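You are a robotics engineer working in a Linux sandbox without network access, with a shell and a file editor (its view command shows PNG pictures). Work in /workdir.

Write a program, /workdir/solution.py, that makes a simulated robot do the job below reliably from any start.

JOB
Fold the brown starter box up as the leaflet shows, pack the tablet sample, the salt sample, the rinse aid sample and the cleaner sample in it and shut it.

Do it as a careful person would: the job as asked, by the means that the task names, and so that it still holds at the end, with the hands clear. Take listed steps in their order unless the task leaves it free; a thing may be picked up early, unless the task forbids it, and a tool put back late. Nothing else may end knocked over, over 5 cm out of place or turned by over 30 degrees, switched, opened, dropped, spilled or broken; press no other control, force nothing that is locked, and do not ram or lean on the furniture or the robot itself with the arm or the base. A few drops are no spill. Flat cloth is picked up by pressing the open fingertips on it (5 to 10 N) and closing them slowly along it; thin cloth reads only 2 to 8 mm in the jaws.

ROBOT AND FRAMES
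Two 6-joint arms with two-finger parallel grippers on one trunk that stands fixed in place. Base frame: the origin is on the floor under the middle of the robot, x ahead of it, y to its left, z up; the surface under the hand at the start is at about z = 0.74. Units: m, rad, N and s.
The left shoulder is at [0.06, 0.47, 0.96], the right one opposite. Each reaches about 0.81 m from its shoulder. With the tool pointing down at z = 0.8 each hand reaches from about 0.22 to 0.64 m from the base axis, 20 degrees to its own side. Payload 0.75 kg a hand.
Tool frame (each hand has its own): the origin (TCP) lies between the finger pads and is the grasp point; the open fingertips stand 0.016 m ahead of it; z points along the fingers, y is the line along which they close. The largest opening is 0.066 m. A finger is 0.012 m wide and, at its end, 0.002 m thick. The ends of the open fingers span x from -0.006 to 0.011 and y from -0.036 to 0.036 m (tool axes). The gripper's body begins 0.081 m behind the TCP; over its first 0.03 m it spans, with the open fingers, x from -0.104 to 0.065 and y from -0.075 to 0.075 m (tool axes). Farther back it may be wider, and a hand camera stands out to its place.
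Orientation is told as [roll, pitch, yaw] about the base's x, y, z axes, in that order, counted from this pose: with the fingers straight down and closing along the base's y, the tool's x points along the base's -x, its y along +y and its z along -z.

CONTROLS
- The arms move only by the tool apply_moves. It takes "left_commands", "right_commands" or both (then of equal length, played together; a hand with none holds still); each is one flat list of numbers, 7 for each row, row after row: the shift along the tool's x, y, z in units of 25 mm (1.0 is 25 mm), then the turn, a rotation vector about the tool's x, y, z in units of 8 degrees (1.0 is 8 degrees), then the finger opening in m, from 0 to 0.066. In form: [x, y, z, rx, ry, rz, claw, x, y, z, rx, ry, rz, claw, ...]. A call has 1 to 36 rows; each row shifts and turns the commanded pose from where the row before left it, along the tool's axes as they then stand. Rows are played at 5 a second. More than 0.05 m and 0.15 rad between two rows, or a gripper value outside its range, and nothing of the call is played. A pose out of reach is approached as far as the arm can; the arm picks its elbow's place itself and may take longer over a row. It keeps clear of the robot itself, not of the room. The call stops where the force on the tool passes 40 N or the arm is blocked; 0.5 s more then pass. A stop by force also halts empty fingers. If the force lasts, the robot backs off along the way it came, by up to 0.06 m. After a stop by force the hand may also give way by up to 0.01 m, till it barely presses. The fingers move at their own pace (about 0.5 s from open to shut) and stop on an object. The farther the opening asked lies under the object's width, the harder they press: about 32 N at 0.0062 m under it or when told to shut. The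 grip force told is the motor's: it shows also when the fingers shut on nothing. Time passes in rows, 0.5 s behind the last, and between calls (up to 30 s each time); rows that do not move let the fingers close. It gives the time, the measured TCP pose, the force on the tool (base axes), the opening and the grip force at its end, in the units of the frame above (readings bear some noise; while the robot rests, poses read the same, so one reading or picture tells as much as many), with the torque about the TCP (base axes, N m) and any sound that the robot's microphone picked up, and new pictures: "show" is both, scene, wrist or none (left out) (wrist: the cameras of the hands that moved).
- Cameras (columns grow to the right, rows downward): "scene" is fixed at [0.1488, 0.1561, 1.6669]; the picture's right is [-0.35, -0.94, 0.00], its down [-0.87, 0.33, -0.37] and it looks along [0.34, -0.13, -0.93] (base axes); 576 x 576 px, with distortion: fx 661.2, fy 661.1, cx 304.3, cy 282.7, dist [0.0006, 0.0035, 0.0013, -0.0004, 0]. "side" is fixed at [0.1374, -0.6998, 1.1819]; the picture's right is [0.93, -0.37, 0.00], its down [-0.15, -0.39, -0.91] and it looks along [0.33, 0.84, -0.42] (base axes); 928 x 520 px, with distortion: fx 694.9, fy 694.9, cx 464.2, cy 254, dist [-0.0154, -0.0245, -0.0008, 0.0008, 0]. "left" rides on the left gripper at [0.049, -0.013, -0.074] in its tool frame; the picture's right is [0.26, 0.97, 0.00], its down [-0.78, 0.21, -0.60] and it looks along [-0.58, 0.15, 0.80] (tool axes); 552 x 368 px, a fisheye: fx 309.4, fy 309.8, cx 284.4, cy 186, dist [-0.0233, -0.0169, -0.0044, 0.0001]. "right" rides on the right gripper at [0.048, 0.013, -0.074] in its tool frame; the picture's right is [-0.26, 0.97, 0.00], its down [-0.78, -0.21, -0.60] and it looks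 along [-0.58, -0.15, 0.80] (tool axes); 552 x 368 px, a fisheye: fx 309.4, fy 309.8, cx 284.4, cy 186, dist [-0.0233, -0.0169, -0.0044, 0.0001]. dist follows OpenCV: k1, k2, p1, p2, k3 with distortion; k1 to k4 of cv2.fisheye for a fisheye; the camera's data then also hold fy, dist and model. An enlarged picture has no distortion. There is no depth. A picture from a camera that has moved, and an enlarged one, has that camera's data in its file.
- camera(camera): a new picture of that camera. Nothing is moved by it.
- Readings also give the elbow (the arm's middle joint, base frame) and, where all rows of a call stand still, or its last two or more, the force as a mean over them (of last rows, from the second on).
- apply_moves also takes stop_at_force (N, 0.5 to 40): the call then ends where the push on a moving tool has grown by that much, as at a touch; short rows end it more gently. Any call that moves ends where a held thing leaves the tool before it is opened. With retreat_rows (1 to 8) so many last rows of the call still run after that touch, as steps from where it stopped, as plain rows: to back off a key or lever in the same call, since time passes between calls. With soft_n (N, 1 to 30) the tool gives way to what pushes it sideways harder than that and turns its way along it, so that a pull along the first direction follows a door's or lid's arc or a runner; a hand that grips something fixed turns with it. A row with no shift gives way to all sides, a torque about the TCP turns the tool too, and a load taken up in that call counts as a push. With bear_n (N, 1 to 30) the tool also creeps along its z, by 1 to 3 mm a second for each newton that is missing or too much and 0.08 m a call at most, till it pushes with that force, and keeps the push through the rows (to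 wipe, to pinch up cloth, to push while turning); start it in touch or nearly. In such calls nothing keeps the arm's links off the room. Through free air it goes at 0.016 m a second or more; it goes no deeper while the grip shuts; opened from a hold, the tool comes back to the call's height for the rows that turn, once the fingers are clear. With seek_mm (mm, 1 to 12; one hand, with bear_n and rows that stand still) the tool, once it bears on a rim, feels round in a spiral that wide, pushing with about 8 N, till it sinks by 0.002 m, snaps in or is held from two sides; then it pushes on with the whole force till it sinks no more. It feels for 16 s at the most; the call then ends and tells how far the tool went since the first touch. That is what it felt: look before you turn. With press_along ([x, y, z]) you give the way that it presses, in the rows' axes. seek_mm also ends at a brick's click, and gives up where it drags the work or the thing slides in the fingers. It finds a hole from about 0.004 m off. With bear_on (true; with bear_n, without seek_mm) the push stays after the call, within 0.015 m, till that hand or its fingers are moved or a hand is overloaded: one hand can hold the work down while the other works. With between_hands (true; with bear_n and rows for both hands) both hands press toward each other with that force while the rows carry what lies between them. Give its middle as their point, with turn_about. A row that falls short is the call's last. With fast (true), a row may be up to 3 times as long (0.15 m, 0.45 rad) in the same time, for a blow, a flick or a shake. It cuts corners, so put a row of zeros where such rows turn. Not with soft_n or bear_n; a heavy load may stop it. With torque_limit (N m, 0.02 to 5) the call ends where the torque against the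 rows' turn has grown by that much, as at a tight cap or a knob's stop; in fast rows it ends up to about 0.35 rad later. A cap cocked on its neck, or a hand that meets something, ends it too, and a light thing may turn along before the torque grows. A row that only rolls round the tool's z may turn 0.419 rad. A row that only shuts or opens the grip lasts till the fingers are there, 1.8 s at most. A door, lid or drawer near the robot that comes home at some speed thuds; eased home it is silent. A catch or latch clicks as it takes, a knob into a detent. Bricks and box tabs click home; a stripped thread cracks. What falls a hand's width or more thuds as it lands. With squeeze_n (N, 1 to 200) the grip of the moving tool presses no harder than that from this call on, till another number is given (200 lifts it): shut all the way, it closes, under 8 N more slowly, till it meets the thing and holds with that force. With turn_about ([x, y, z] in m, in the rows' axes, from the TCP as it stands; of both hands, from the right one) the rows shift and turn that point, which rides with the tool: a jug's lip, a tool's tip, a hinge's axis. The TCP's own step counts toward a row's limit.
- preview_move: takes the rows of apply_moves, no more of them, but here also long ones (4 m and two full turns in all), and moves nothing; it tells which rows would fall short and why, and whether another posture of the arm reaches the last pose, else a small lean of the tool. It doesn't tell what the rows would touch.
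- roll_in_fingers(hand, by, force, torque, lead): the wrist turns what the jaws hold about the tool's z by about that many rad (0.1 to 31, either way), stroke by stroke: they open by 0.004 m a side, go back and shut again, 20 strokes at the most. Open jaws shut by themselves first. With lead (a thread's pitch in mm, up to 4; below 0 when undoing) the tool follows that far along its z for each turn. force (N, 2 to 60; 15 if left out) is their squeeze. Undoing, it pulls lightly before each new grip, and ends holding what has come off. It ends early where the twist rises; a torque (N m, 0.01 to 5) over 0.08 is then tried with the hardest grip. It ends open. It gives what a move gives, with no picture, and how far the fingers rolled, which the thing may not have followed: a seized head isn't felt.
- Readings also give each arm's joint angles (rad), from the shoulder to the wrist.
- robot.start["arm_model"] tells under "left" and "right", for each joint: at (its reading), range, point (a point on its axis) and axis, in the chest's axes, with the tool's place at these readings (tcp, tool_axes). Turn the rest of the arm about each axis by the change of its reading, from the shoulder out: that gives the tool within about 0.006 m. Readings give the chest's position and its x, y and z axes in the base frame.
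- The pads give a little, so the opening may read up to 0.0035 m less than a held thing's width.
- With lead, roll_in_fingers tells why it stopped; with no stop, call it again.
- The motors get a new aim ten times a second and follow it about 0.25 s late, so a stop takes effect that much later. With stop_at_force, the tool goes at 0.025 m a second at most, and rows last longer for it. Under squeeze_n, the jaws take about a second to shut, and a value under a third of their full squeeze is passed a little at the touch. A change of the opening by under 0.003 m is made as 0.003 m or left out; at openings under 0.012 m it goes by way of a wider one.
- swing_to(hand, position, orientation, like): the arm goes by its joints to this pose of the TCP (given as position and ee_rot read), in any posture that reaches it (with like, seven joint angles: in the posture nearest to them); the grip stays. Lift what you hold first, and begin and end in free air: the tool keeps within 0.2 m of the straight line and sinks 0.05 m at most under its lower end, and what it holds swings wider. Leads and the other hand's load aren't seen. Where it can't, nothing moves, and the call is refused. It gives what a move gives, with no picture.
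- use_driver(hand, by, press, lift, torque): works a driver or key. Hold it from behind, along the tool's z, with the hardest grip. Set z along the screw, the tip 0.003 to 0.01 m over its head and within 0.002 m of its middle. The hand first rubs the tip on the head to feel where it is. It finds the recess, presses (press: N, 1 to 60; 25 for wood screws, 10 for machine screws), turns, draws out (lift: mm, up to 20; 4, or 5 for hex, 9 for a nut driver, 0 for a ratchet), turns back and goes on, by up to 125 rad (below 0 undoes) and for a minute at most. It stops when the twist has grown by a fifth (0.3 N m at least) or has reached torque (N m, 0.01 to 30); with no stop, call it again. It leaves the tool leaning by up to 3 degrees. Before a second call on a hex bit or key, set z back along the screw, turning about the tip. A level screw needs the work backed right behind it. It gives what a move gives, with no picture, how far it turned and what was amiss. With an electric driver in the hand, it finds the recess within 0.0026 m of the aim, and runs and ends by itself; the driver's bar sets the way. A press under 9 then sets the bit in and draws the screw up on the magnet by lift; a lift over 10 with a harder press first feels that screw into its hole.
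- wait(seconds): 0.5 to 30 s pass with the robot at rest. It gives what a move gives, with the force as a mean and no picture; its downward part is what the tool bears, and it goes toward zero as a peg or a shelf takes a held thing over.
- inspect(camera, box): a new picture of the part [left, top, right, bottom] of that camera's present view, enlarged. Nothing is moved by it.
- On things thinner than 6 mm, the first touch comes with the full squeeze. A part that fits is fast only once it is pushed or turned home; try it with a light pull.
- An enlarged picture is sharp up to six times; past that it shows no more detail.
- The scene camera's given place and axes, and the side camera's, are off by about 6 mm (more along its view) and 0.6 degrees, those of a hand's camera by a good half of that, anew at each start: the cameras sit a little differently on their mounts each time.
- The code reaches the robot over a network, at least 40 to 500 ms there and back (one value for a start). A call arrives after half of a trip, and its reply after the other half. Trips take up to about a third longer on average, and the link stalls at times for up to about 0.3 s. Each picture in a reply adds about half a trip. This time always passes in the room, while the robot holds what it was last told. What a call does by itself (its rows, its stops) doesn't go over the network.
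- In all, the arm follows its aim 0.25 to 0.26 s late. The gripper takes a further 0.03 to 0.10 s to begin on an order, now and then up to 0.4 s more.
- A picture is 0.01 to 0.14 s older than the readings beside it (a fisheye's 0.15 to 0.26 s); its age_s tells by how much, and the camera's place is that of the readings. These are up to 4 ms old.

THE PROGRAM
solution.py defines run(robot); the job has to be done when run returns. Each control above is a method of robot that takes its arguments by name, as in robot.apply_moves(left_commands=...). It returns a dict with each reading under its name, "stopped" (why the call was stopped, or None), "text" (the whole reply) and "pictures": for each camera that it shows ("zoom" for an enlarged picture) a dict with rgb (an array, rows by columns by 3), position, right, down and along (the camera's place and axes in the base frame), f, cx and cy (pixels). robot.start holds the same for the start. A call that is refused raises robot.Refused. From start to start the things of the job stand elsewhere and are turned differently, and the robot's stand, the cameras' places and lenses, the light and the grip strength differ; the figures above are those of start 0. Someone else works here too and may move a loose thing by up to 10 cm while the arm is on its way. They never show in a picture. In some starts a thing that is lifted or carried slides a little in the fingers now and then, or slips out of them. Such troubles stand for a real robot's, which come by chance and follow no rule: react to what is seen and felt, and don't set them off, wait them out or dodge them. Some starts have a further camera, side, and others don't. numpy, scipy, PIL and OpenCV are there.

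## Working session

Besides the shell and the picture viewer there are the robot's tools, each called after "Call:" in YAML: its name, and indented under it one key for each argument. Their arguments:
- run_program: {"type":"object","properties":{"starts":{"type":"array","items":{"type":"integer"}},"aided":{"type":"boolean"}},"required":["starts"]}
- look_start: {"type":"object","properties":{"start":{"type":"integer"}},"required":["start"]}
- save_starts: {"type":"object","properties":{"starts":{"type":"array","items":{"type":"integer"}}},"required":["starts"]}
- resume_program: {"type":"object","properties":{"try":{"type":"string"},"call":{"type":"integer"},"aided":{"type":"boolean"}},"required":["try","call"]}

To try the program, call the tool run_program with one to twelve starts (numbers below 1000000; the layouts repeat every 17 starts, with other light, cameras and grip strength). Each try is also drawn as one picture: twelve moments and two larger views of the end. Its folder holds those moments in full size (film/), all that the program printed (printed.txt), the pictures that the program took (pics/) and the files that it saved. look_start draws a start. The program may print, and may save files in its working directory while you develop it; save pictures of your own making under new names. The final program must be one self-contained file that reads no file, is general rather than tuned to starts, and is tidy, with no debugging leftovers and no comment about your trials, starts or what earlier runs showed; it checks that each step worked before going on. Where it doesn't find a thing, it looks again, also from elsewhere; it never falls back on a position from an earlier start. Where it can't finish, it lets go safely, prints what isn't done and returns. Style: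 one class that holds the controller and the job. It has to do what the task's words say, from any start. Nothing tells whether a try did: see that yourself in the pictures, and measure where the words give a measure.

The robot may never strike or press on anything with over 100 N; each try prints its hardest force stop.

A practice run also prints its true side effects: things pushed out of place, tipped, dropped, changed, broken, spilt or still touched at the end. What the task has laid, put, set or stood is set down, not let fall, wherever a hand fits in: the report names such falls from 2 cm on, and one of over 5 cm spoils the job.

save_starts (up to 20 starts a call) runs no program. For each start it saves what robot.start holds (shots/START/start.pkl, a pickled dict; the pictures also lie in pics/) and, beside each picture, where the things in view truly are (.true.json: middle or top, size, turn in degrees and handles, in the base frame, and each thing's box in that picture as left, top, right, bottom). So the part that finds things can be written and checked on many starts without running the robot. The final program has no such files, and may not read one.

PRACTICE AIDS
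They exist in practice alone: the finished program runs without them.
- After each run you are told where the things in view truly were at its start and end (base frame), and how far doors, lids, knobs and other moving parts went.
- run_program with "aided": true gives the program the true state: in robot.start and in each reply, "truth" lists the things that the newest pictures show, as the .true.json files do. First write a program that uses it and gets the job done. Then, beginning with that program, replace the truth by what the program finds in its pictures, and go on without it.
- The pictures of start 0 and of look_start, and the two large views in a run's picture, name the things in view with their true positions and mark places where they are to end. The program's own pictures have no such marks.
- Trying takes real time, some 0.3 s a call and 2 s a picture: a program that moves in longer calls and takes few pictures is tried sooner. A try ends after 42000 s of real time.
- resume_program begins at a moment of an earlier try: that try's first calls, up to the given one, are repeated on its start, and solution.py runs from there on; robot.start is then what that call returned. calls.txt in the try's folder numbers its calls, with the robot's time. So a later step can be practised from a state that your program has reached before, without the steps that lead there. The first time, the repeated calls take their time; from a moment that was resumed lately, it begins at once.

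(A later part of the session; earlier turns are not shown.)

```bash
cd /workdir; ls; wc -l src/* dev/* exp/*; cat src/10_head.py src/20_arm.py
```

```text
dev
exp
pics
runs
shots
solution.py
src
start0
view
     156 src/10_head.py
     196 src/20_arm.py
     129 src/25_plan.py
     347 src/30_vision.py
     320 src/40_fold.py
      77 dev/devlib.py
  988660 dev/fits.pkl
      27 dev/kin.py
       2 dev/last.sh
      38 dev/lib0.py
      19 dev/lib1.py
       9 dev/mk.py
      17 dev/mont.py
      16 dev/off.py
      29 dev/rect.py
      11 dev/t.py
      38 dev/t2.py
      35 dev/t3.py
      30 dev/t4.py
      72 dev/vis.py
      10 exp/f1.py
       7 exp/f2.py
      10 exp/f3.py
      13 exp/f4.py
      18 exp/f5.py
      29 exp/f6.py
      15 exp/f7.py
      18 exp/f8.py
       8 exp/f9.py
      33 exp/lib_a.py
       0 exp/old
  990389 total
"""Fold the starter box, pack the four samples and shut it."""
import cv2
import numpy as np
from scipy.spatial import ConvexHull
from scipy.spatial.transform import Rotation

MM = 0.001
DEG = np.pi / 180
TABLE = 0.74
HANDS = ("left", "right")
OTHER = {"left": "right", "right": "left"}
SIDE = {"left": 1, "right": -1}
OPEN = 0.066
UP = np.array([0.0, 0.0, 1.0])
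FREE = np.zeros(3)
HOVER = 0.11

# Arm: link lengths, joint limits and the behaviour of the servos.
SHOULDER = {hand: np.array([0.06, 0.47 * SIDE[hand], 0.96]) for hand in HANDS}
UPPER_ARM = np.array([0.05955, 0.0, 0.3])
FOREARM = 0.3
WRIST = 0.1998
JOINT_LOW = np.array([-2.0, -1.2, 0.42, -1.9, 0.2, -2.9])
JOINT_HIGH = np.array([2.0, 1.17, 2.7, 1.9, 2.05, 2.9])
EASY_LOW = np.array([-110, -60, 42, -100, 22, -150]) * DEG
EASY_HIGH = np.array([110, 60, 150, 100, 112, 150]) * DEG
TRUNK_FRONT, TRUNK_TOP = 0.172, 0.895
READ_SIGNS = {"left": np.array([-1, 1, 1, -1, 1, -1]), "right": np.ones(6)}
FRICTION_BAND = np.array([0.09, 0.78, 0.36, 0.14, 0.18, 0.14]) * DEG
SAG = np.array([0.0, 0.144, 0.13, 0.4, 0.4, 0.0]) * DEG
STIFFNESS = np.array([43.0, 130.0, 227.0, 10.4, 37.0, 10.4])
TOOL_DOWN = np.diag([-1.0, 1.0, -1.0])
FLANGE = np.array([[0.0, 0.0, 1.0], [0.0, 1.0, 0.0], [-1.0, 0.0, 0.0]])

# Hand, in tool axes (mm). A finger is given for the +y side of a shut hand.
FINGERTIP = np.array([2.6, 0.0, 16.5]) * MM
FINGER = np.array([
    [7.4, 0.5, 17.0], [-2.1, 0.5, 16.2], [7.4, 1.6, 17.0], [-2.1, 1.6, 16.2],
    [16.5, 5.0, -28], [15, 26, -28], [-19, 5, -28], [-19, 26, -28],
    [27, 6, -42], [27, 26, -42], [27, 7, -60], [27, 26, -60],
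    [-33, 7, -64], [-33, 26, -64], [12, 7, -81], [12, 26, -81], [-26, 7, -81], [-26, 26, -81]]) * MM
FINGER_OUTLINE = [((7.4, 1.6, 17.0), (12.0, 16.6, -10.0)), ((7.4, 0.6, 17.0), (-2.1, 0.5, 16.2)),
                  ((-2.1, 0.5, 16.2), (-13.5, 3.5, -13.8))]
FINGER_FACES = ConvexHull(FINGER).equations
HAND_BLOCKS = np.array([((-30, -75, -109), (16, 75, -81)), ((-33, -40, -109), (30, 40, -100)),
                        ((40, -27, -96), (66, 27, -70)), ((-104, -24, -158), (-52, 24, -104)),
                        ((-55, -22, -150), (22, 22, -105)), ((-42, -32, -215), (22, 32, -145))]) * MM

# The blank, lying flat (mm): x across, y from the front wall to the lid, z up from the card's middle.
CARD = 3.0
PANELS = {
    "base": (None, None, None, [(-91.5, -71.5), (91.5, -71.5), (91.5, 71.5), (-91.5, 71.5)], ""),
    "front": ("base", (0, -71.5), (-1, 0), [(-91.5, -116.5), (91.5, -116.5), (91.5, -71.5), (-91.5, -71.5)], "13"),
    "top": ("front", (0, -116.5), (-1, 0), [(-88.5, -123.5), (88.5, -123.5), (88.5, -116.5), (-88.5, -116.5)], "13"),
    "inner": ("top", (0, -123.5), (-1, 0),
              [(-88.5, -123.5), (-85.5, -165.5), (-68, -165.5), (-65, -168.5), (-35, -168.5), (-32, -165.5),
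               (32, -165.5), (35, -168.5), (65, -168.5), (68, -165.5), (85.5, -165.5), (88.5, -123.5)], "013579a"),
    "back": ("base", (0, 71.5), (1, 0), [(-91.5, 71.5), (91.5, 71.5), (91.5, 116.5), (-91.5, 116.5)], "13"),
    "lid": ("back", (0, 116.5), (1, 0), [(-87, 116.5), (87, 116.5), (87, 249.5), (-87, 249.5)], ""),
    "flap": ("lid", (0, 249.5), (1, 0), [(-82, 249.5), (82, 249.5), (70, 286), (-70, 286)], "123"),
}
for sign, mark in ((1, "+"), (-1, "-")):
    for name, parent, pivot, axis, corners, cuts in (
            ("side", "base", (91.5, 0), (0, -1), [(91.5, -68), (136.5, -68), (136.5, 68), (91.5, 68)], "1"),
            ("ear", "side" + mark, (115, -68), (-1, 0),
             [(94, -68), (94, -126), (124.5, -126), (134.7, -105.5), (134.7, -68)], "0123"),
            ("rear", "side" + mark, (115, 68), (1, 0),
             [(135, 68), (135, 100.5), (124.5, 121), (94.3, 121), (94.3, 68)], "0123"),
            ("wing", "lid", (87, 183), (0, -1),
             [(87, 243), (87, 124), (95, 125.5), (103, 130.5), (110, 138), (117, 148.5), (124.5, 164), (124.5, 229)],
             "1234567")):
        PANELS[name + mark] = (parent, (sign * pivot[0], pivot[1]), (axis[0], sign * axis[1]),
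                               [(sign * x, y) for x, y in corners], cuts)
FOLDS = [name for name in PANELS if name != "base"]

# Where each unknown sits in the vector that the pictures refine, and how well it is known beforehand.
SLOTS = {"left": slice(0, 12), "right": slice(12, 24), "scene": slice(24, 30), "box": slice(30, 33)}
SLOTS.update({name: slice(33 + i, 34 + i) for i, name in enumerate(FOLDS)})
ARM_SPREAD = np.r_[np.array([1.2, 1.2, 1.2, 3, 2.5, 3]) * DEG, [4 * MM] * 3, [0.4 * DEG] * 3]
SPREAD = np.r_[ARM_SPREAD, ARM_SPREAD, [8 * MM] * 3, [0.7 * DEG] * 3, 0.05, 0.05, 0.3, [0.5] * len(FOLDS)]


def turn(vector):
    angle = np.sqrt(vector[0] ** 2 + vector[1] ** 2 + vector[2] ** 2)
    if angle < 1e-12:
        return np.eye(3)
    x, y, z = np.asarray(vector) / angle
    cross = np.array([[0, -z, y], [z, 0, -x], [-y, x, 0]])
    return np.eye(3) + np.sin(angle) * cross + (1 - np.cos(angle)) * cross @ cross


def turn_vector(matrix):
    return Rotation.from_matrix(matrix).as_rotvec()


def about_x(angle):
    c, s = np.cos(angle), np.sin(angle)
    return np.array([[1, 0, 0], [0, c, -s], [0, s, c]])


def about_y(angle):
    c, s = np.cos(angle), np.sin(angle)
    return np.array([[c, 0, s], [0, 1, 0], [-s, 0, c]])


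def about_z(angle):
    c, s = np.cos(angle), np.sin(angle)
    return np.array([[c, -s, 0], [s, c, 0], [0, 0, 1]])


def unit(vector):
    vector = np.asarray(vector, float)
    return vector / (np.linalg.norm(vector, axis=-1, keepdims=True) + 1e-12)


def wrap(angle):
    return (angle + np.pi) % (2 * np.pi) - np.pi


def attitude(heading, tilt, roll=0.0):
    """Tool axes for fingers that lean by tilt toward heading and are rolled about themselves (degrees)."""
    return about_z(heading * DEG) @ about_y(-tilt * DEG) @ TOOL_DOWN @ about_z(roll * DEG)


def straddling(inward, tilt, lean, flip):
    """Tool axes for jaws that close across a crease. The fingers point inward by tilt and along it by lean."""
    z = inward * np.sin(tilt * DEG) - UP * np.cos(tilt * DEG)
    y = (inward * np.cos(tilt * DEG) + UP * np.sin(tilt * DEG)) * flip
    return np.stack([np.cross(y, z), y, z], 1) @ about_y(-lean * DEG)


class Setback(Exception):
    """A step did not come out as it should."""


class StarterBoxJob:
    def __init__(self, robot):
        self.robot = robot
        self.reply = robot.start
        self.scene_camera = robot.start["pictures"]["scene"]
        self.estimate = np.zeros(len(SPREAD))
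        self.sent = {hand: self.read_pose(hand) for hand in HANDS}
        self.aim = {hand: self.read_joints(hand) for hand in HANDS}
        self.heading = {hand: np.zeros(6) for hand in HANDS}
        self.trim = {hand: np.zeros(6) for hand in HANDS}
        self.push = {hand: np.zeros(3) for hand in HANDS}
        self.width = {hand: OPEN for hand in HANDS}
        self.clicks = 0
        self.mount = {}
        for hand in HANDS:
            place, axes = self.given_camera(robot.start["pictures"][hand])
            tcp, tool = self.read_pose(hand)
            self.mount[hand] = tool.T @ (place - tcp), tool.T @ axes
        self.edges = self.cut_edges()
        self.grids = self.panel_grids()

    # ------------------------------------------------------------------ arm model

    @staticmethod
    def chain(hand, q):
        """TCP, tool axes, elbow and wrist for six joint angles."""
        axes = about_z(q[0]) @ about_y(q[1])
        elbow = SHOULDER[hand] + axes @ UPPER_ARM
        axes = axes @ about_y(q[2] - np.pi / 2)
        wrist = elbow + FOREARM * axes[:, 0]
        axes = axes @ about_x(q[3]) @ about_y(q[4]) @ about_x(q[5])
        return wrist + WRIST * axes[:, 0], axes @ FLANGE, elbow, wrist

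    @staticmethod
    def solve(hand, tcp, tool):
        """Joint angles for a tool pose; the arm is stretched toward a pose that is out of reach."""
        reach = tcp - WRIST * tool[:, 2] - SHOULDER[hand]
        upper, lean = np.linalg.norm(UPPER_ARM), np.arctan2(UPPER_ARM[2], UPPER_ARM[0])
        span = min(np.linalg.norm(reach), upper + FOREARM - 1e-6)
        rise = np.arctan2(reach[2], np.hypot(reach[0], reach[1]))
        rise += np.arccos((upper ** 2 + span ** 2 - FOREARM ** 2) / (2 * upper * span))
        bend = np.arccos((upper ** 2 + FOREARM ** 2 - span ** 2) / (2 * upper * FOREARM))
        q = [np.arctan2(reach[1], reach[0]), lean - rise, 1.5 * np.pi - bend - lean]
        rest = (about_z(q[0]) @ about_y(q[1] + q[2] - np.pi / 2)).T @ tool @ FLANGE.T
        return np.array(q + [np.arctan2(rest[1, 0], -rest[2, 0]), np.arccos(np.clip(rest[0, 0], -1, 1)),
                             np.arctan2(rest[0, 1], rest[0, 2])])

    def joint_axes(self, hand, q):
        """The direction of each joint's axis and a point on it."""
        _, tool, elbow, wrist = self.chain(hand, q)
        level = about_z(q[0])[:, 1]
        forearm = unit(wrist - elbow)
        directions = np.array([[0, 0, 1], level, level, forearm, turn(forearm * q[3]) @ level, tool[:, 2]])
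        return directions, np.array([SHOULDER[hand], SHOULDER[hand], elbow, wrist, wrist, wrist])

    def tip_jacobian(self, hand, q):
        tcp, tool, _, _ = self.chain(hand, q)
        directions, points = self.joint_axes(hand, q)
        return np.cross(directions, tcp + tool @ FINGERTIP - points).T

    def weight_torque(self, hand, q):
        tcp, tool, elbow, wrist = self.chain(hand, q)
        directions, points = self.joint_axes(hand, q)
        torque = np.zeros(6)
        for mass, centre, joints in ((0.8, 0.75 * elbow + 0.25 * SHOULDER[hand], 2), (0.75, (elbow + wrist) / 2, 3),
                                     (0.1, wrist, 3), (0.75, tcp + tool @ [-0.01, 0, -0.11], 6)):
            torque[:joints] -= 9.81 * mass * np.cross(directions, centre - points)[:joints, 2]
        return torque

    def read_pose(self, hand):
        angles = self.reply[hand + "_ee_rot"]
        return np.array(self.reply[hand + "_position"]), Rotation.from_euler("xyz", angles).as_matrix() @ TOOL_DOWN

    def read_joints(self, hand):
        return self.solve(hand, *self.read_pose(hand))

    def joints(self, hand):
        """The true joint angles: the readings with the calibrated offsets."""
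        return self.read_joints(hand) + self.estimate[SLOTS[hand]][:6]

    def tip(self, hand, finger=0, q=None, width=None):
        """Where the middle of the fingertips is (finger 0), or the tip of the finger on the -y or +y side."""
        tcp, tool, _, _ = self.chain(hand, self.joints(hand) if q is None else q)
        width = self.reply[hand + "_width"] if width is None else width
        return tcp + tool @ (FINGERTIP + [0, finger * width / 2, 0])

    def posture(self, hand, point, tool, finger=0, width=0.0):
        """Joint angles that put a fingertip at a point."""
        return self.solve(hand, point - tool @ (FINGERTIP + [0, finger * width / 2, 0]), tool)

    @staticmethod
    def in_range(q):
        return bool(np.all(q > JOINT_LOW) and np.all(q < JOINT_HIGH))

    def hand_parts(self, width):
        """The hand as convex parts in tool axes: the two fingers first."""
        parts = [(FINGER + [0, width / 2, 0]) * [1, side, 1] for side in (-1, 1)]
        for low, high in HAND_BLOCKS:
            parts.append(np.array(np.meshgrid(*zip(low, high))).reshape(3, -1).T)
        return parts

    def arm_parts(self, hand, q, width):
        tcp, tool, elbow, wrist = self.chain(hand, q)
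        parts = [tcp + part @ tool.T for part in self.hand_parts(width)]
        corners = np.vstack([np.eye(3), -np.eye(3)]) * 0.042
        for a, b in ((wrist, elbow), (elbow, SHOULDER[hand])):
            parts.append(np.vstack([a + corners, b + corners]))
        return parts

    # ------------------------------------------------------------------ motion

    def command_pose(self, hand, q, push):
        """The pose to ask for, so that the soft joints end up at q and press with the force push."""
        step = q - self.aim[hand]
        self.heading[hand] = np.clip(self.heading[hand] + step / (0.04 * DEG), -1, 1)
        self.aim[hand], self.push[hand] = q, push
        lead = FRICTION_BAND * self.heading[hand] - SAG * self.weight_torque(hand, q) + self.trim[hand]
        lead += self.tip_jacobian(hand, q).T @ push / STIFFNESS
        return self.chain(hand, q - self.estimate[SLOTS[hand]][:6] + lead)[:2]

    def play(self, tracks, **options):
        """Play rows of (joints, opening, push) for one hand or both; tell whether all were played."""
        count = max(len(track) for track in tracks.values())
        batch = {hand: [] for hand in tracks}
        for index in range(count):
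            goals = {}
            for hand, track in tracks.items():
                q, self.width[hand], push = track[min(index, len(track) - 1)]
                goals[hand] = self.command_pose(hand, q, push)
            pieces = 1 + int(max(max(np.linalg.norm(goal[0] - self.sent[hand][0]) / 0.048,
                                     np.linalg.norm(turn_vector(self.sent[hand][1].T @ goal[1])) / 0.145)
                                 for hand, goal in goals.items()))
            for hand, (place, axes) in goals.items():
                shift = (place - self.sent[hand][0]) / pieces
                swing = turn_vector(self.sent[hand][1].T @ axes) / pieces
                for piece in range(pieces):
                    before = self.sent[hand][1] @ turn(swing * piece)
                    batch[hand].append([*(before.T @ shift / 0.025), *(swing / (8 * DEG)), self.width[hand]])
                self.sent[hand] = place, axes
        total = len(next(iter(batch.values())))
        size = -(-total // -(-total // 36))
        for first in range(0, total, size):
            commands = {hand + "_commands": [float(v) for row in rows[first:first + size] for v in row]
                        for hand, rows in batch.items()}
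            self.reply = self.robot.apply_moves(**commands, **options)
            self.clicks += sum(line.count("click") for line in self.reply["text"].splitlines() if "heard" in line)
            if self.reply["stopped"] or "out of reach" in self.reply["text"]:
                for hand in tracks:
                    self.start_afresh(hand)
                return False
        return True

    def start_afresh(self, hand):
        """After a stop, the robot holds the hand where it has got to."""
        q = self.read_joints(hand)
        self.sent[hand] = self.chain(hand, q - SAG * self.weight_torque(hand, q))[:2]
        self.aim[hand] = self.joints(hand)
        self.heading[hand], self.trim[hand], self.push[hand] = np.zeros(6), np.zeros(6), np.zeros(3)

    def swing(self, hand, q):
        """Go to a posture straight through joint space."""
        self.trim[hand] = np.zeros(6)
        place, axes = self.command_pose(hand, q, np.zeros(3))
        angles = Rotation.from_matrix(axes @ TOOL_DOWN).as_euler("xyz")
        self.reply = self.robot.swing_to(hand=hand, position=place.tolist(), orientation=angles.tolist(),
                                         like=np.insert(q * READ_SIGNS[hand], 2, 0.0).tolist())
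        self.sent[hand] = place, axes

    def set_width(self, hand, width, **options):
        if width != self.width[hand]:
            self.play({hand: [(self.aim[hand], width, self.push[hand])]}, **options)

    def line_track(self, hand, stops, step=0.01, finger=0, start=None):
        """Rows along which a fingertip runs straight from stop to stop: (point, tool axes, opening, push)."""
        q, width, push = start or (self.aim[hand], self.width[hand], self.push[hand])
        here, tool = self.tip(hand, finger, q, width), self.chain(hand, q)[1]
        track = []
        for point, axes, opening, force in stops:
            swing = turn_vector(tool.T @ axes)
            count = 1 + int(max(np.linalg.norm(point - here) / step, np.linalg.norm(swing) / min(0.13, 12 * step),
                                abs(opening - width) / (2 * step) if finger else 0))
            for share in np.linspace(0, 1, count + 1)[1:]:
                gap = width + (opening - width) * share if finger else opening
                q = self.posture(hand, here + (point - here) * share, tool @ turn(swing * share), finger, gap)
                track.append((q, gap, push + (np.asarray(force, float) - push) * share))
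            here, tool, width, push = point, axes, opening, np.asarray(force, float)
        return track

    def glide(self, hand, point, tool=None, width=None, push=(0, 0, 0), step=0.01, finger=0, **options):
        tool = self.chain(hand, self.aim[hand])[1] if tool is None else tool
        width = self.width[hand] if width is None else width
        track = self.line_track(hand, [(np.asarray(point, float), tool, width, push)], step, finger)
        return self.play({hand: track}, **options)

    def settle(self, hand, tolerance=0.8 * MM, tries=3):
        """In free air, work off what the servos still miss of the aim."""
        for _ in range(tries):
            if np.linalg.norm(self.tip(hand) - self.tip(hand, q=self.aim[hand])) < tolerance:
                return
            miss = self.aim[hand] - self.joints(hand)
            moving = np.abs(miss) > np.array([0.04, 0.04, 0.05, 0.25, 0.1, 0.5]) * DEG
            turned = moving & (miss * self.heading[hand] <= 0)
            self.heading[hand] = np.where(moving, np.sign(miss), self.heading[hand])
            self.trim[hand] = self.trim[hand] + np.where(moving, np.where(turned, 0.5, 0.9) * miss, 0)
            self.play({hand: [(self.aim[hand], self.width[hand], self.push[hand])]})

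    def parked(self, hand):
        return self.posture(hand, np.array([0.30, 0.43 * SIDE[hand], 0.95]), attitude(-20 * SIDE[hand], 5))

    def felt(self, hand):
        """The force that the fingertip exerts, from how far the soft joints give way."""
        q = self.read_joints(hand)
        give = self.solve(hand, *self.sent[hand]) - q + SAG * self.weight_torque(hand, q)
        weights = 1 / (FRICTION_BAND + 0.05 * DEG)
        slope = self.tip_jacobian(hand, q).T / STIFFNESS[:, None]
        return np.linalg.lstsq(slope * weights[:, None], give * weights, rcond=None)[0]
wc: exp/old: Is a directory
```

```bash
cd /workdir; cat src/25_plan.py src/30_vision.py
```

```text
    def trace(self, hand, stops, finger=0, step=0.005, most=5.0, extra=FREE):
        """Lead a fingertip from stop to stop against a load; what it lags is made up by a push of at most so many N."""
        for point, tool, width, push in stops:
            self.glide(hand, point, tool, width, push + extra, step, finger)
            slope = self.tip_jacobian(hand, self.aim[hand])
            lag = point - self.tip(hand, finger, width=width)
            extra = extra + 0.7 * np.linalg.solve(slope / STIFFNESS @ slope.T, lag)
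            extra = extra * min(1.0, most / (np.linalg.norm(extra) + 1e-9))
        return extra

    def come_down(self, hand, stop, finger=0):
        """Swing to above a stop and lower the fingertip to it."""
        point, tool, width, _ = stop
        above = np.r_[point[:2], max(point[2] + 0.03, TABLE + HOVER)]
        self.set_width(hand, width)
        self.swing(hand, self.posture(hand, above, tool, finger, width))
        self.glide(hand, point, tool, finger=finger, step=0.012)

    def withdraw(self, hand, way=FREE):
        """Ease the push, then leave by a shift and upward, and park."""
        tool, width = self.chain(hand, self.aim[hand])[1], self.width[hand]
        here = self.tip(hand, 0, self.aim[hand], width)
        clear = here + way + UP * 0.004
        above = np.r_[clear[:2], max(clear[2] + 0.03, TABLE + HOVER)]
        track = [(self.aim[hand], width, self.push[hand] * share) for share in (0.5, 0.0)]
        track += self.line_track(hand, [(clear, tool, width, FREE), (above, tool, width, FREE)], 0.012, start=track[-1])
        self.play({hand: track})
        self.park(hand)

    def park(self, hand):
        self.swing(hand, self.parked(hand))

    # ------------------------------------------------------------------ keeping clear

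    @staticmethod
    def panel_grids():
        """Points all over each panel."""
        grids = {}
        for name, (_, _, _, corners, _) in PANELS.items():
            corners = np.array(corners, np.float32)
            spans = [np.linspace(low, high, 2 + int((high - low) / 8)) for low, high in zip(corners.min(0), corners.max(0))]
            grids[name] = np.array([(x, y, 0) for x in spans[0] for y in spans[1]
                                    if cv2.pointPolygonTest(corners, (float(x), float(y)), True) > -0.5]) * MM
        return grids

    def card_points(self, skip=()):
        """Points on those panels that stand up from the table."""
        points = np.vstack([shift + self.grids[name] @ axes.T
                            for name, (shift, axes) in self.panel_frames().items() if name not in skip])
        return points[points[:, 2] > TABLE + 0.007]

    def arm_points(self, hand, poses):
        """Points all over an arm in some poses of (joints, opening)."""
        shares = np.array([0.0, 0.25, 0.5])[:, None, None, None]
        points = np.vstack([(part[:, None] * shares + part * (1 - shares)).reshape(-1, 3)
                            for q, width in poses for part in self.arm_parts(hand, q, width)[:-1]])
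        return np.unique(np.round(points / 0.008), axis=0) * 0.008

    def gap(self, hand, q, width, points):
        """About how far a hand is from the nearest of some points."""
        tcp, tool, _, _ = self.chain(hand, q)
        local = (points - tcp) @ tool
        local = local[np.linalg.norm(local + [0, 0, 0.1], axis=1) < 0.16]
        if not len(local):
            return 0.04
        local[:, 1] = np.abs(local[:, 1])
        fingers = ((local - [0, width / 2, 0]) @ FINGER_FACES[:, :3].T + FINGER_FACES[:, 3]).max(1).min()
        blocks = np.maximum(HAND_BLOCKS[:, 0] - local[:, None], local[:, None] - HAND_BLOCKS[:, 1]).max(2).min()
        return min(fingers, blocks)

    def crowding(self, hand, q, width, card, arm):
        """By how many mm a hand lacks room from the table, the trunk, points on the card and points on the other arm."""
        tcp, tool, _, _ = self.chain(hand, q)
        body = tcp + np.vstack([part[4:] if len(part) > 8 else part for part in self.hand_parts(width)]) @ tool.T
        lacks = [TABLE + 0.012 - body[:, 2].min(),
                 0.008 + np.minimum(TRUNK_FRONT - body[:, 0], TRUNK_TOP - body[:, 2]).max(),
                 0.006 - self.gap(hand, q, width, card), 0.022 - self.gap(hand, q, width, arm)]
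        return np.maximum(lacks, 0) / MM

    @staticmethod
    def strain(q):
        """By how many degrees joints come too near their ends."""
        excess = np.maximum(np.maximum(EASY_LOW - q, q - EASY_HIGH), 0).sum() / DEG
        return excess + excess ** 2 / 10

    def choose(self, hand, options, card=None, arm=None):
        """Of options (cost, finger, stops), the one that the arm reaches best and with room to spare, and its poses."""
        card, arm = (np.zeros((0, 3)) if points is None else points for points in (card, arm))
        rated = []
        for cost, finger, stops in options:
            keys = [stops[i] for i in np.unique(np.linspace(0, len(stops) - 1, 5).round().astype(int))]
            poses = [(self.posture(hand, point, tool, finger, width), width) for point, tool, width, _ in keys]
            cost += np.abs(np.diff([q for q, _ in poses], axis=0)).max(initial=0) // 2 * 100
            rated.append((cost + max(self.strain(q) for q, _ in poses), finger, stops, poses))
        best = (np.inf,)
        for cost, finger, stops, poses in sorted(rated, key=lambda entry: entry[0]):
            if cost >= best[0]:
                break
            lacks = np.max([self.crowding(hand, q, width, card, arm) for q, width in poses], 0)
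            if cost + 2 * lacks.sum() < best[0]:
                best = cost + 2 * lacks.sum(), finger, stops, poses, lacks
        self.note_choice(hand, *best)
        return best[1:4]

    def note_choice(self, hand, cost, finger, stops, poses, lacks):
        pass

    def bearing(self, hand, point):
        """The heading from a shoulder to a point, in degrees."""
        return np.arctan2(*(point - SHOULDER[hand])[1::-1]) / DEG

    def hold_down(self, hand, spots, poses, force=13.0, skip=()):
        """Press the card on the table with both open fingertips, clear of the other hand in the given poses."""
        options = []
        for cost, spot in spots:
            point = self.on_box(*spot, CARD)
            for veer in range(-90, 91, 15):
                for tilt in range(0, 46, 5):
                    tool = attitude(self.bearing(hand, point) + veer, tilt)
                    corner = UP * abs(tool[2] @ [4.8, 0, 0.4]) * MM
                    options += [(cost + abs(veer) / 30 + abs(tilt - 20) / 10 + (OPEN - width) * 60, 0,
                                 [(point + corner, tool, width, FREE)]) for width in (OPEN, 0.035, 0.01)]
        _, stops, _ = self.choose(hand, options, self.card_points(skip), self.arm_points(OTHER[hand], poses))
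        point, tool, width, _ = stops[0]
        self.come_down(hand, (point + UP * 0.008, tool, width, FREE))
        self.settle(hand, 1.5 * MM)
        self.play({hand: [(self.posture(hand, point + UP * height, tool), width, -UP * force * share)
                          for height, share in ((0.004, 0), (0.001, 0), (0, 0.15), (0, 0.4), (0, 0.7), (0, 1))]})
    # ------------------------------------------------------------------ cameras

    @staticmethod
    def given_camera(picture):
        left, _, right = np.linalg.svd(np.stack([picture["right"], picture["down"], picture["along"]], 1))
        return np.array(picture["position"], float), left @ right

    @staticmethod
    def lens(picture, points):
        """Pixels of points given in the camera's axes."""
        x, y, z = points[..., 0], points[..., 1], points[..., 2]
        if picture.get("model") == "fisheye":
            radius = np.hypot(x, y) + 1e-12
            angle = np.minimum(np.arctan2(radius, z), 1.4)
            scale = angle * np.polyval(np.r_[picture["dist"][::-1], 1], angle ** 2) / radius
            a, b = x * scale, y * scale
        else:
            a, b = x / z, y / z
            if picture.get("model") == "radial":
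                k1, k2, p1, p2, k3 = picture["dist"]
                r2 = a * a + b * b
                scale = 1 + r2 * (k1 + r2 * (k2 + r2 * k3))
                a, b = (a * scale + 2 * p1 * a * b + p2 * (r2 + 2 * a * a),
                        b * scale + p1 * (r2 + 2 * b * b) + 2 * p2 * a * b)
        return np.stack([picture["cx"] + picture["f"] * a, picture["cy"] + picture.get("fy", picture["f"]) * b], -1)

    def wrist_mount(self, hand, estimate):
        place, axes = self.mount[hand]
        values = estimate[SLOTS[hand]]
        return place + values[6:9], turn(values[9:12]) @ axes

    def camera_pose(self, view, estimate=None):
        estimate = self.estimate if estimate is None else estimate
        name = view["camera"]
        values = estimate[SLOTS[name]]
        if name == "scene":
            place, axes = self.given_camera(self.scene_camera)
            return place + values[:3], turn(values[3:]) @ axes
        tcp, tool, _, _ = self.chain(name, view["joints"][name] + values[:6])
        place, axes = self.wrist_mount(name, estimate)
        return tcp + tool @ place, tool @ axes

    def project(self, view, points, estimate=None):
        place, axes = self.camera_pose(view, estimate)
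        return self.lens(view, (points - place) @ axes)

    def as_view(self, camera, picture):
        """A picture together with the arms' readings, and the maps that edges are sought in."""
        view = dict(picture, camera=camera)
        view["joints"] = {hand: self.read_joints(hand) for hand in HANDS}
        view["widths"] = {hand: self.reply[hand + "_width"] for hand in HANDS}
        colour = cv2.GaussianBlur(np.asarray(picture["rgb"], np.float32), (0, 0), 0.7)
        view["brown"] = (colour[..., 0] - colour[..., 2]) / (colour.sum(-1) + 60)
        view["light"] = np.log(colour.mean(-1) + 12)
        return view

    def look(self, camera, point=None, size=None):
        """A new view; of the scene camera, with a point, enlarged to the square of that size around it."""
        if point is None:
            return self.as_view(camera, self.robot.camera(camera=camera)["pictures"][camera])
        whole = dict(self.scene_camera, camera="scene")
        height, width = whole["rgb"].shape[:2]
        u, v = self.project(whole, np.asarray(point))
        half = min(size / 2 * whole["f"] / np.linalg.norm(point - whole["position"]), min(width, height) / 2)
        u, v = np.clip(u, half, width - half), np.clip(v, half, height - half)
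        box = [int(u - half), int(v - half), int(u + half), int(v + half)]
        return self.as_view("scene", self.robot.inspect(camera="scene", box=box)["pictures"]["zoom"])

    @staticmethod
    def sample(image, pixels):
        pixels = pixels.astype(np.float32)
        return cv2.remap(image, pixels[..., 0], pixels[..., 1], cv2.INTER_LINEAR, borderMode=cv2.BORDER_REPLICATE)

    def hidden_by_arms(self, view):
        """The pixels that the robot's own arms may cover."""
        mask = np.zeros(view["brown"].shape, np.uint8)
        place, axes = self.camera_pose(view)
        for hand in HANDS:
            q = view["joints"][hand] + self.estimate[SLOTS[hand]][:6]
            parts = self.arm_parts(hand, q, view["widths"][hand])
            if hand == view["camera"]:
                parts = [piece for finger in parts[:2] for piece in (finger[:8], finger[4:])]
            for part in parts:
                local = (np.vstack([part, ((part[:, None] + part) / 2).reshape(-1, 3)]) - place) @ axes
                local = local[local[:, 2] > 0.004]
                if len(local) > 2:
                    pixels = np.clip(self.lens(view, local), -4000, 4000).astype(np.int32)
                    cv2.fillConvexPoly(mask, cv2.convexHull(pixels), 1)
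        mask = cv2.dilate(mask, np.ones((7, 7), np.uint8))
        mask[:3], mask[-3:], mask[:, :3], mask[:, -3:] = 1, 1, 1, 1
        if view.get("model") == "fisheye":
            v, u = np.indices(mask.shape)
            mask[np.hypot(u - view["cx"], v - view["cy"]) > 0.95 * view["f"]] = 1
        return mask.astype(np.float32)

    # ------------------------------------------------------------------ the box as a model

    @staticmethod
    def cut_edges():
        """Points along the cut edges of each panel, with their outward directions."""
        edges = {}
        for name, (_, _, _, corners, cuts) in PANELS.items():
            corners = np.array(corners, float)
            points, normals = [], []
            for cut in cuts:
                a, b = corners[int(cut, 16)], corners[(int(cut, 16) + 1) % len(corners)]
                normal = unit([b[1] - a[1], a[0] - b[0], 0])
                normal *= np.sign(normal[:2] @ ((a + b) / 2 - corners.mean(0)))
                count = max(1, int(np.linalg.norm(b - a) / 4))
                for share in (np.arange(count) + 0.5) / count:
                    points.append([*(a + (b - a) * share), 0])
                    normals.append(normal)
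            if points:
                edges[name] = np.array(points) * MM, np.array(normals)
        return edges

    def panel_frames(self, estimate=None):
        """For each panel, the shift and the turn that take its flat coordinates into the room."""
        estimate = self.estimate if estimate is None else estimate
        x, y, yaw = estimate[SLOTS["box"]]
        frames = {"base": (np.array([x, y, TABLE + CARD * MM / 2]), about_z(yaw))}
        for name in FOLDS:
            parent, pivot, axis, _, _ = PANELS[name]
            pivot = np.array([*pivot, 0]) * MM
            fold = turn(np.array([*axis, 0]) * estimate[SLOTS[name]][0])
            shift, axes = frames[parent]
            frames[name] = shift + axes @ (pivot - fold @ pivot), axes @ fold
        return frames

    def on_box(self, x, y, z):
        """A point given in mm in the box's axes, z counted from the table."""
        place = self.estimate[SLOTS["box"]]
        return np.array([place[0], place[1], TABLE]) + about_z(place[2]) @ np.array([x, y, z]) * MM

    def in_box(self, point):
        place = self.estimate[SLOTS["box"]]
        return (point - [place[0], place[1], TABLE]) @ about_z(place[2]) / MM

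    def yaw(self):
        return self.estimate[SLOTS["box"]][2]

    def covered(self, points, eye, frames, skip):
        """Which points lie behind a panel as seen from eye."""
        hidden = np.zeros(len(points), bool)
        for name, (shift, axes) in frames.items():
            if name == skip:
                continue
            local, origin = (points - shift) @ axes / MM, (eye - shift) @ axes / MM
            behind = local[:, 2] * np.sign(origin[2]) < 0
            share = origin[2] / np.where(behind, origin[2] - local[:, 2], 1)
            hit = origin[:2] + (local[:, :2] - origin[:2]) * share[:, None]
            hull = cv2.convexHull(np.array(PANELS[name][3], np.float32))[:, 0]
            along = unit(np.roll(hull, -1, 0) - hull)
            offset = hit[:, None] - hull
            inside = (along[:, 0] * offset[..., 1] - along[:, 1] * offset[..., 0]).min(1) > -2
            hidden |= behind & inside
        return hidden

    def seek_steps(self, view, pixels, normals, reach, image, least, mask=None):
        """Along each normal, the strongest drop of the image within reach; tells where and whether found."""
        steps = np.arange(-reach - 3, reach + 3.1, 0.5)
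        line = pixels[:, None] + normals[:, None] * steps[:, None]
        profile = self.sample(image, line)
        drop = cv2.GaussianBlur(profile[:, :-4] - profile[:, 4:], (5, 1), 1.0)
        if mask is not None:
            blocked = self.sample(mask, line)
            drop[blocked[:, :-4] + blocked[:, 4:] > 0] = 0
        peak = np.zeros(drop.shape, bool)
        peak[:, 1:-1] = (drop[:, 1:-1] >= drop[:, :-2]) & (drop[:, 1:-1] > drop[:, 2:])
        best = np.argmax(drop * peak / (1 + (steps[2:-2] / reach) ** 2), 1).clip(1, drop.shape[1] - 2)
        a, b, c = (drop[np.arange(len(best)), best + k] for k in (-1, 0, 1))
        offset = steps[best + 2] + 0.25 * np.clip((a - c) / np.minimum(a + c - 2 * b, -1e-9), -1, 1)
        return pixels + normals * offset[:, None], b > least

    def image_normals(self, view, local, along, outward):
        """Pixels of edge points in the camera's axes, and the outward normals of the edges in the picture."""
        pixels = self.lens(view, local)
        tangent = unit(self.lens(view, local + along * 1e-4) - pixels)
        normals = np.stack([tangent[:, 1], -tangent[:, 0]], 1)
        side = ((self.lens(view, local + outward * 1e-4) - pixels) * normals).sum(1)
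        return pixels, normals * np.sign(side)[:, None], np.abs(side) / 0.1

    def match_card(self, view, reach):
        """Pair the visible cut edges of the model with edges in the picture."""
        eye, camera = self.camera_pose(view)
        frames = self.panel_frames()
        mask = self.hidden_by_arms(view)
        names, flat, world, along, outward = [], [], [], [], []
        for name, (points, normals) in self.edges.items():
            shift, axes = frames[name]
            face = np.sign((eye - shift) @ axes[:, 2]) * CARD * MM / 2
            points = points + [0, 0, face]
            spots = shift + points @ axes.T
            free = ~self.covered(spots, eye, frames, name)
            beyond = spots + normals @ axes.T * 4 * MM + unit(spots - eye) * 0.3
            free &= ~self.covered(beyond, eye, frames, name)
            names += [name] * free.sum()
            flat.append(points[free])
            world.append(spots[free])
            outward.append(normals[free] @ axes.T)
            along.append(np.cross(axes[:, 2], outward[-1]))
        names, flat = np.array(names), np.vstack(flat)
        local = (np.vstack(world) - eye) @ camera
        pixels, normals, scale = self.image_normals(view, local, np.vstack(along) @ camera, np.vstack(outward) @ camera)
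        seen = (local[:, 2] > 0.02) & (self.sample(mask, pixels[None])[0] == 0)
        if not seen.any():
            return None
        targets, found = self.seek_steps(view, pixels[seen], normals[seen], reach, view["brown"], 0.025, mask)
        names, flat = names[seen], flat[seen]
        groups = [(name, np.flatnonzero(names == name)) for name in np.unique(names)]

        def misses(estimate):
            spots, placed = np.empty_like(flat), self.panel_frames(estimate)
            for name, rows in groups:
                spots[rows] = placed[name][0] + flat[rows] @ placed[name][1].T
            return ((self.project(view, spots, estimate) - targets) * normals[seen]).sum(1)

        return dict(misses=misses, found=found, names=names, targets=targets, weight=1.0, view=view)

    def match_fingers(self, view, reach):
        """Pair the outlines of a hand's own fingertips with the picture: this ties its camera to them."""
        hand = view["camera"]
        points, along = [], []
        for side in (-1, 1):
            for a, b in np.array(FINGER_OUTLINE) * MM:
                for share in np.linspace(0.15, 0.9, 6):
                    points.append((a + (b - a) * share + [0, view["widths"][hand] / 2, 0]) * [1, side, 1])
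                    along.append(unit(b - a) * [1, side, 1])
        points, along = np.array(points), np.array(along)
        place, axes = self.wrist_mount(hand, self.estimate)
        inside = np.array([1.0, 36.5, 5.0]) * MM * np.c_[np.ones(36), np.sign(points[:, 1]), np.ones(36)]
        pixels, normals, _ = self.image_normals(view, (points - place) @ axes, along @ axes, (points - inside) @ axes)
        targets, found = self.seek_steps(view, pixels, normals, min(reach, 25), -view["light"], 0.15)

        def misses(estimate):
            place, axes = self.wrist_mount(hand, estimate)
            return ((self.lens(view, (points - place) @ axes) - targets) * normals).sum(1)

        return dict(misses=misses, found=found, names=np.array(["finger"] * 36), targets=targets, weight=0.5, view=view)

    def refine(self, views, free, reaches, prior=None, spread=None, fingers=False):
        """Move the free unknowns till the model's edges lie on those in the views; returns the last pairing."""
        index = np.arange(len(SPREAD))
        columns = np.concatenate([index[SLOTS[name]] for name in free])
        prior = self.estimate.copy() if prior is None else prior
        spread = SPREAD if spread is None else spread
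        matches = []
        for reach in reaches:
            matches = [self.match_card(view, reach) for view in views]
            if fingers:
                matches += [self.match_fingers(view, reach) for view in views if view["camera"] in free[:2]
                            and view["camera"] != "scene"]
            matches = [match for match in matches if match and match["found"].any()]
            scale = max(0.7, reach / 6)
            for match in matches:
                base = match["misses"](self.estimate)
                idle = np.concatenate([index[SLOTS[name]] for name in ("left", "right", "scene")
                                       if name != match["view"]["camera"]])
                match["slope"] = np.stack([base * 0 if column in idle else
                                           (match["misses"](self.estimate + 1e-5 * (index == column)) - base) / 1e-5
                                           for column in columns], 1)
            for _ in range(4):
                normal = np.diag(spread[columns] ** -2.0)
                pull = (self.estimate - prior)[columns] * spread[columns] ** -2.0
                for match in matches:
                    misses = match["misses"](self.estimate)
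                    weights = match["weight"] * match["found"] / (1 + (misses / scale) ** 2) / (3 * scale) ** 2
                    normal += match["slope"].T @ (match["slope"] * weights[:, None])
                    pull += match["slope"].T @ (weights * misses)
                self.estimate[columns] -= np.linalg.solve(normal, pull)
        for match in matches:
            match["good"] = match["found"] & (np.abs(match["misses"](self.estimate)) < 1.5)
        return matches

    @staticmethod
    def agreement(matches):
        """The share of the model's visible edge points that the pictures bear out."""
        return sum(match["good"].sum() for match in matches) / max(30, sum(len(match["good"]) for match in matches))

    def table_map(self, view, image, height, cell, x_range=(0.12, 0.86), y_range=(-0.55, 0.55)):
        """An image redrawn as a map of the level at that height above the table: rows along x, columns along y."""
        x, y = np.meshgrid(np.arange(*x_range, cell), np.arange(*y_range, cell), indexing="ij")
        pixels = self.project(view, np.stack([x, y, np.full_like(x, TABLE + height)], -1))
        inside = ((pixels > 0) & (pixels < np.array(image.shape[1::-1]) - 1)).all(-1)
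        return self.sample(image, pixels), inside, x, y

    def spot_blank(self, view):
        """Search the whole table for the outline of the flat blank."""
        cell = 0.004
        brown, inside, x, y = self.table_map(view, view["brown"], 0.0, cell, (0.0, 0.86), (-0.7, 0.7))
        inside &= self.table_map(view, self.hidden_by_arms(view), 0.0, cell, (0.0, 0.86), (-0.7, 0.7))[0] == 0
        low, high = np.percentile(brown[inside & (x > 0.3) & (x < 0.65) & (np.abs(y) < 0.22)], (15, 85))
        card = (np.clip((brown - (low + high) / 2) / (high - low) * 4, -1, 1) * (inside & (x > 0.22))).astype(np.float32)
        best = (-np.inf,)
        for yaw in np.arange(0, 360, 3) * DEG:
            shape = np.zeros((131, 131), np.uint8)
            for _, _, _, corners, _ in PANELS.values():
                corners = (np.array(corners) - [0, 59]) @ about_z(yaw)[:2, :2].T * MM / cell + 65
                cv2.fillPoly(shape, [np.round(corners[:, ::-1] * 8).astype(np.int32)], 1, shift=3)
            pattern = 2.0 * shape - cv2.dilate(shape, np.ones((9, 9), np.uint8))
            pattern -= 0.7 * cv2.erode(shape, np.ones((9, 9), np.uint8))
            score = cv2.filter2D(card, -1, pattern.astype(np.float32), borderType=cv2.BORDER_CONSTANT)
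            at = np.unravel_index(score.argmax(), score.shape)
            best = max(best, (score[at], *(np.array([x[at], y[at]]) - about_z(yaw)[:2, 1] * 0.059), wrap(yaw)))
        self.estimate[SLOTS["box"]] = best[1:]
        return self.agreement(self.refine([view], ["box"], (10, 6, 4, 3)))

    def survey_postures(self, hand):
        """Postures that show the blank to a hand's camera while they exercise every joint."""
        side, middle = SIDE[hand], self.on_box(0, 50, 0)
        for heading, tilt, roll, distance in ((50, 8, -110, 0.17), (95, 35, -130, 0.13), (50, 42, -70, 0.13),
                                              (5, 35, -10, 0.13), (50, 0, -10, 0.10), (100, 35, -20, 0.16),
                                              (50, 40, 40, 0.19), (5, 30, 100, 0.12), (50, 8, 100, 0.18),
                                              (95, 30, 70, 0.12)):
            tool = attitude(-side * heading, tilt, -side * roll)
            point = middle - tool[:, 2] * distance
            point[0] = max(point[0], 0.29)
            point[2] = max(point[2], TABLE + 0.11)
            for _ in range(20):
                q = self.posture(hand, point, tool)
                if self.in_range(q) and q[2] > 0.6:
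                    yield q
                    break
                point = point + unit((SHOULDER[hand] - point) * [0.3, 1, 0]) * 0.012

    def calibrate(self):
        """Find the blank, and from views of it the true joint angles and the true places of the cameras."""
        for hand in HANDS:
            self.swing(hand, self.parked(hand))
        self.spot_blank(self.look("scene"))
        views = [self.look("scene", self.on_box(0, 59, 0), 0.56)]
        for hand in HANDS:
            for q in self.survey_postures(hand):
                self.swing(hand, q)
                self.reply = self.robot.wait(seconds=0.5)
                views.append(self.look(hand))
            self.swing(hand, self.parked(hand))
        return self.fit_survey(views)

    def fit_survey(self, views):
        prior = np.zeros(len(SPREAD))
        prior[SLOTS["box"]] = self.estimate[SLOTS["box"]]
        matches = self.refine(views, ["left", "right", "scene", "box"], (60, 45, 30, 18, 10, 6, 4, 3), prior, fingers=True)
        for hand in HANDS:
            self.aim[hand] = self.aim[hand] + self.estimate[SLOTS[hand]][:6]
        return matches
```

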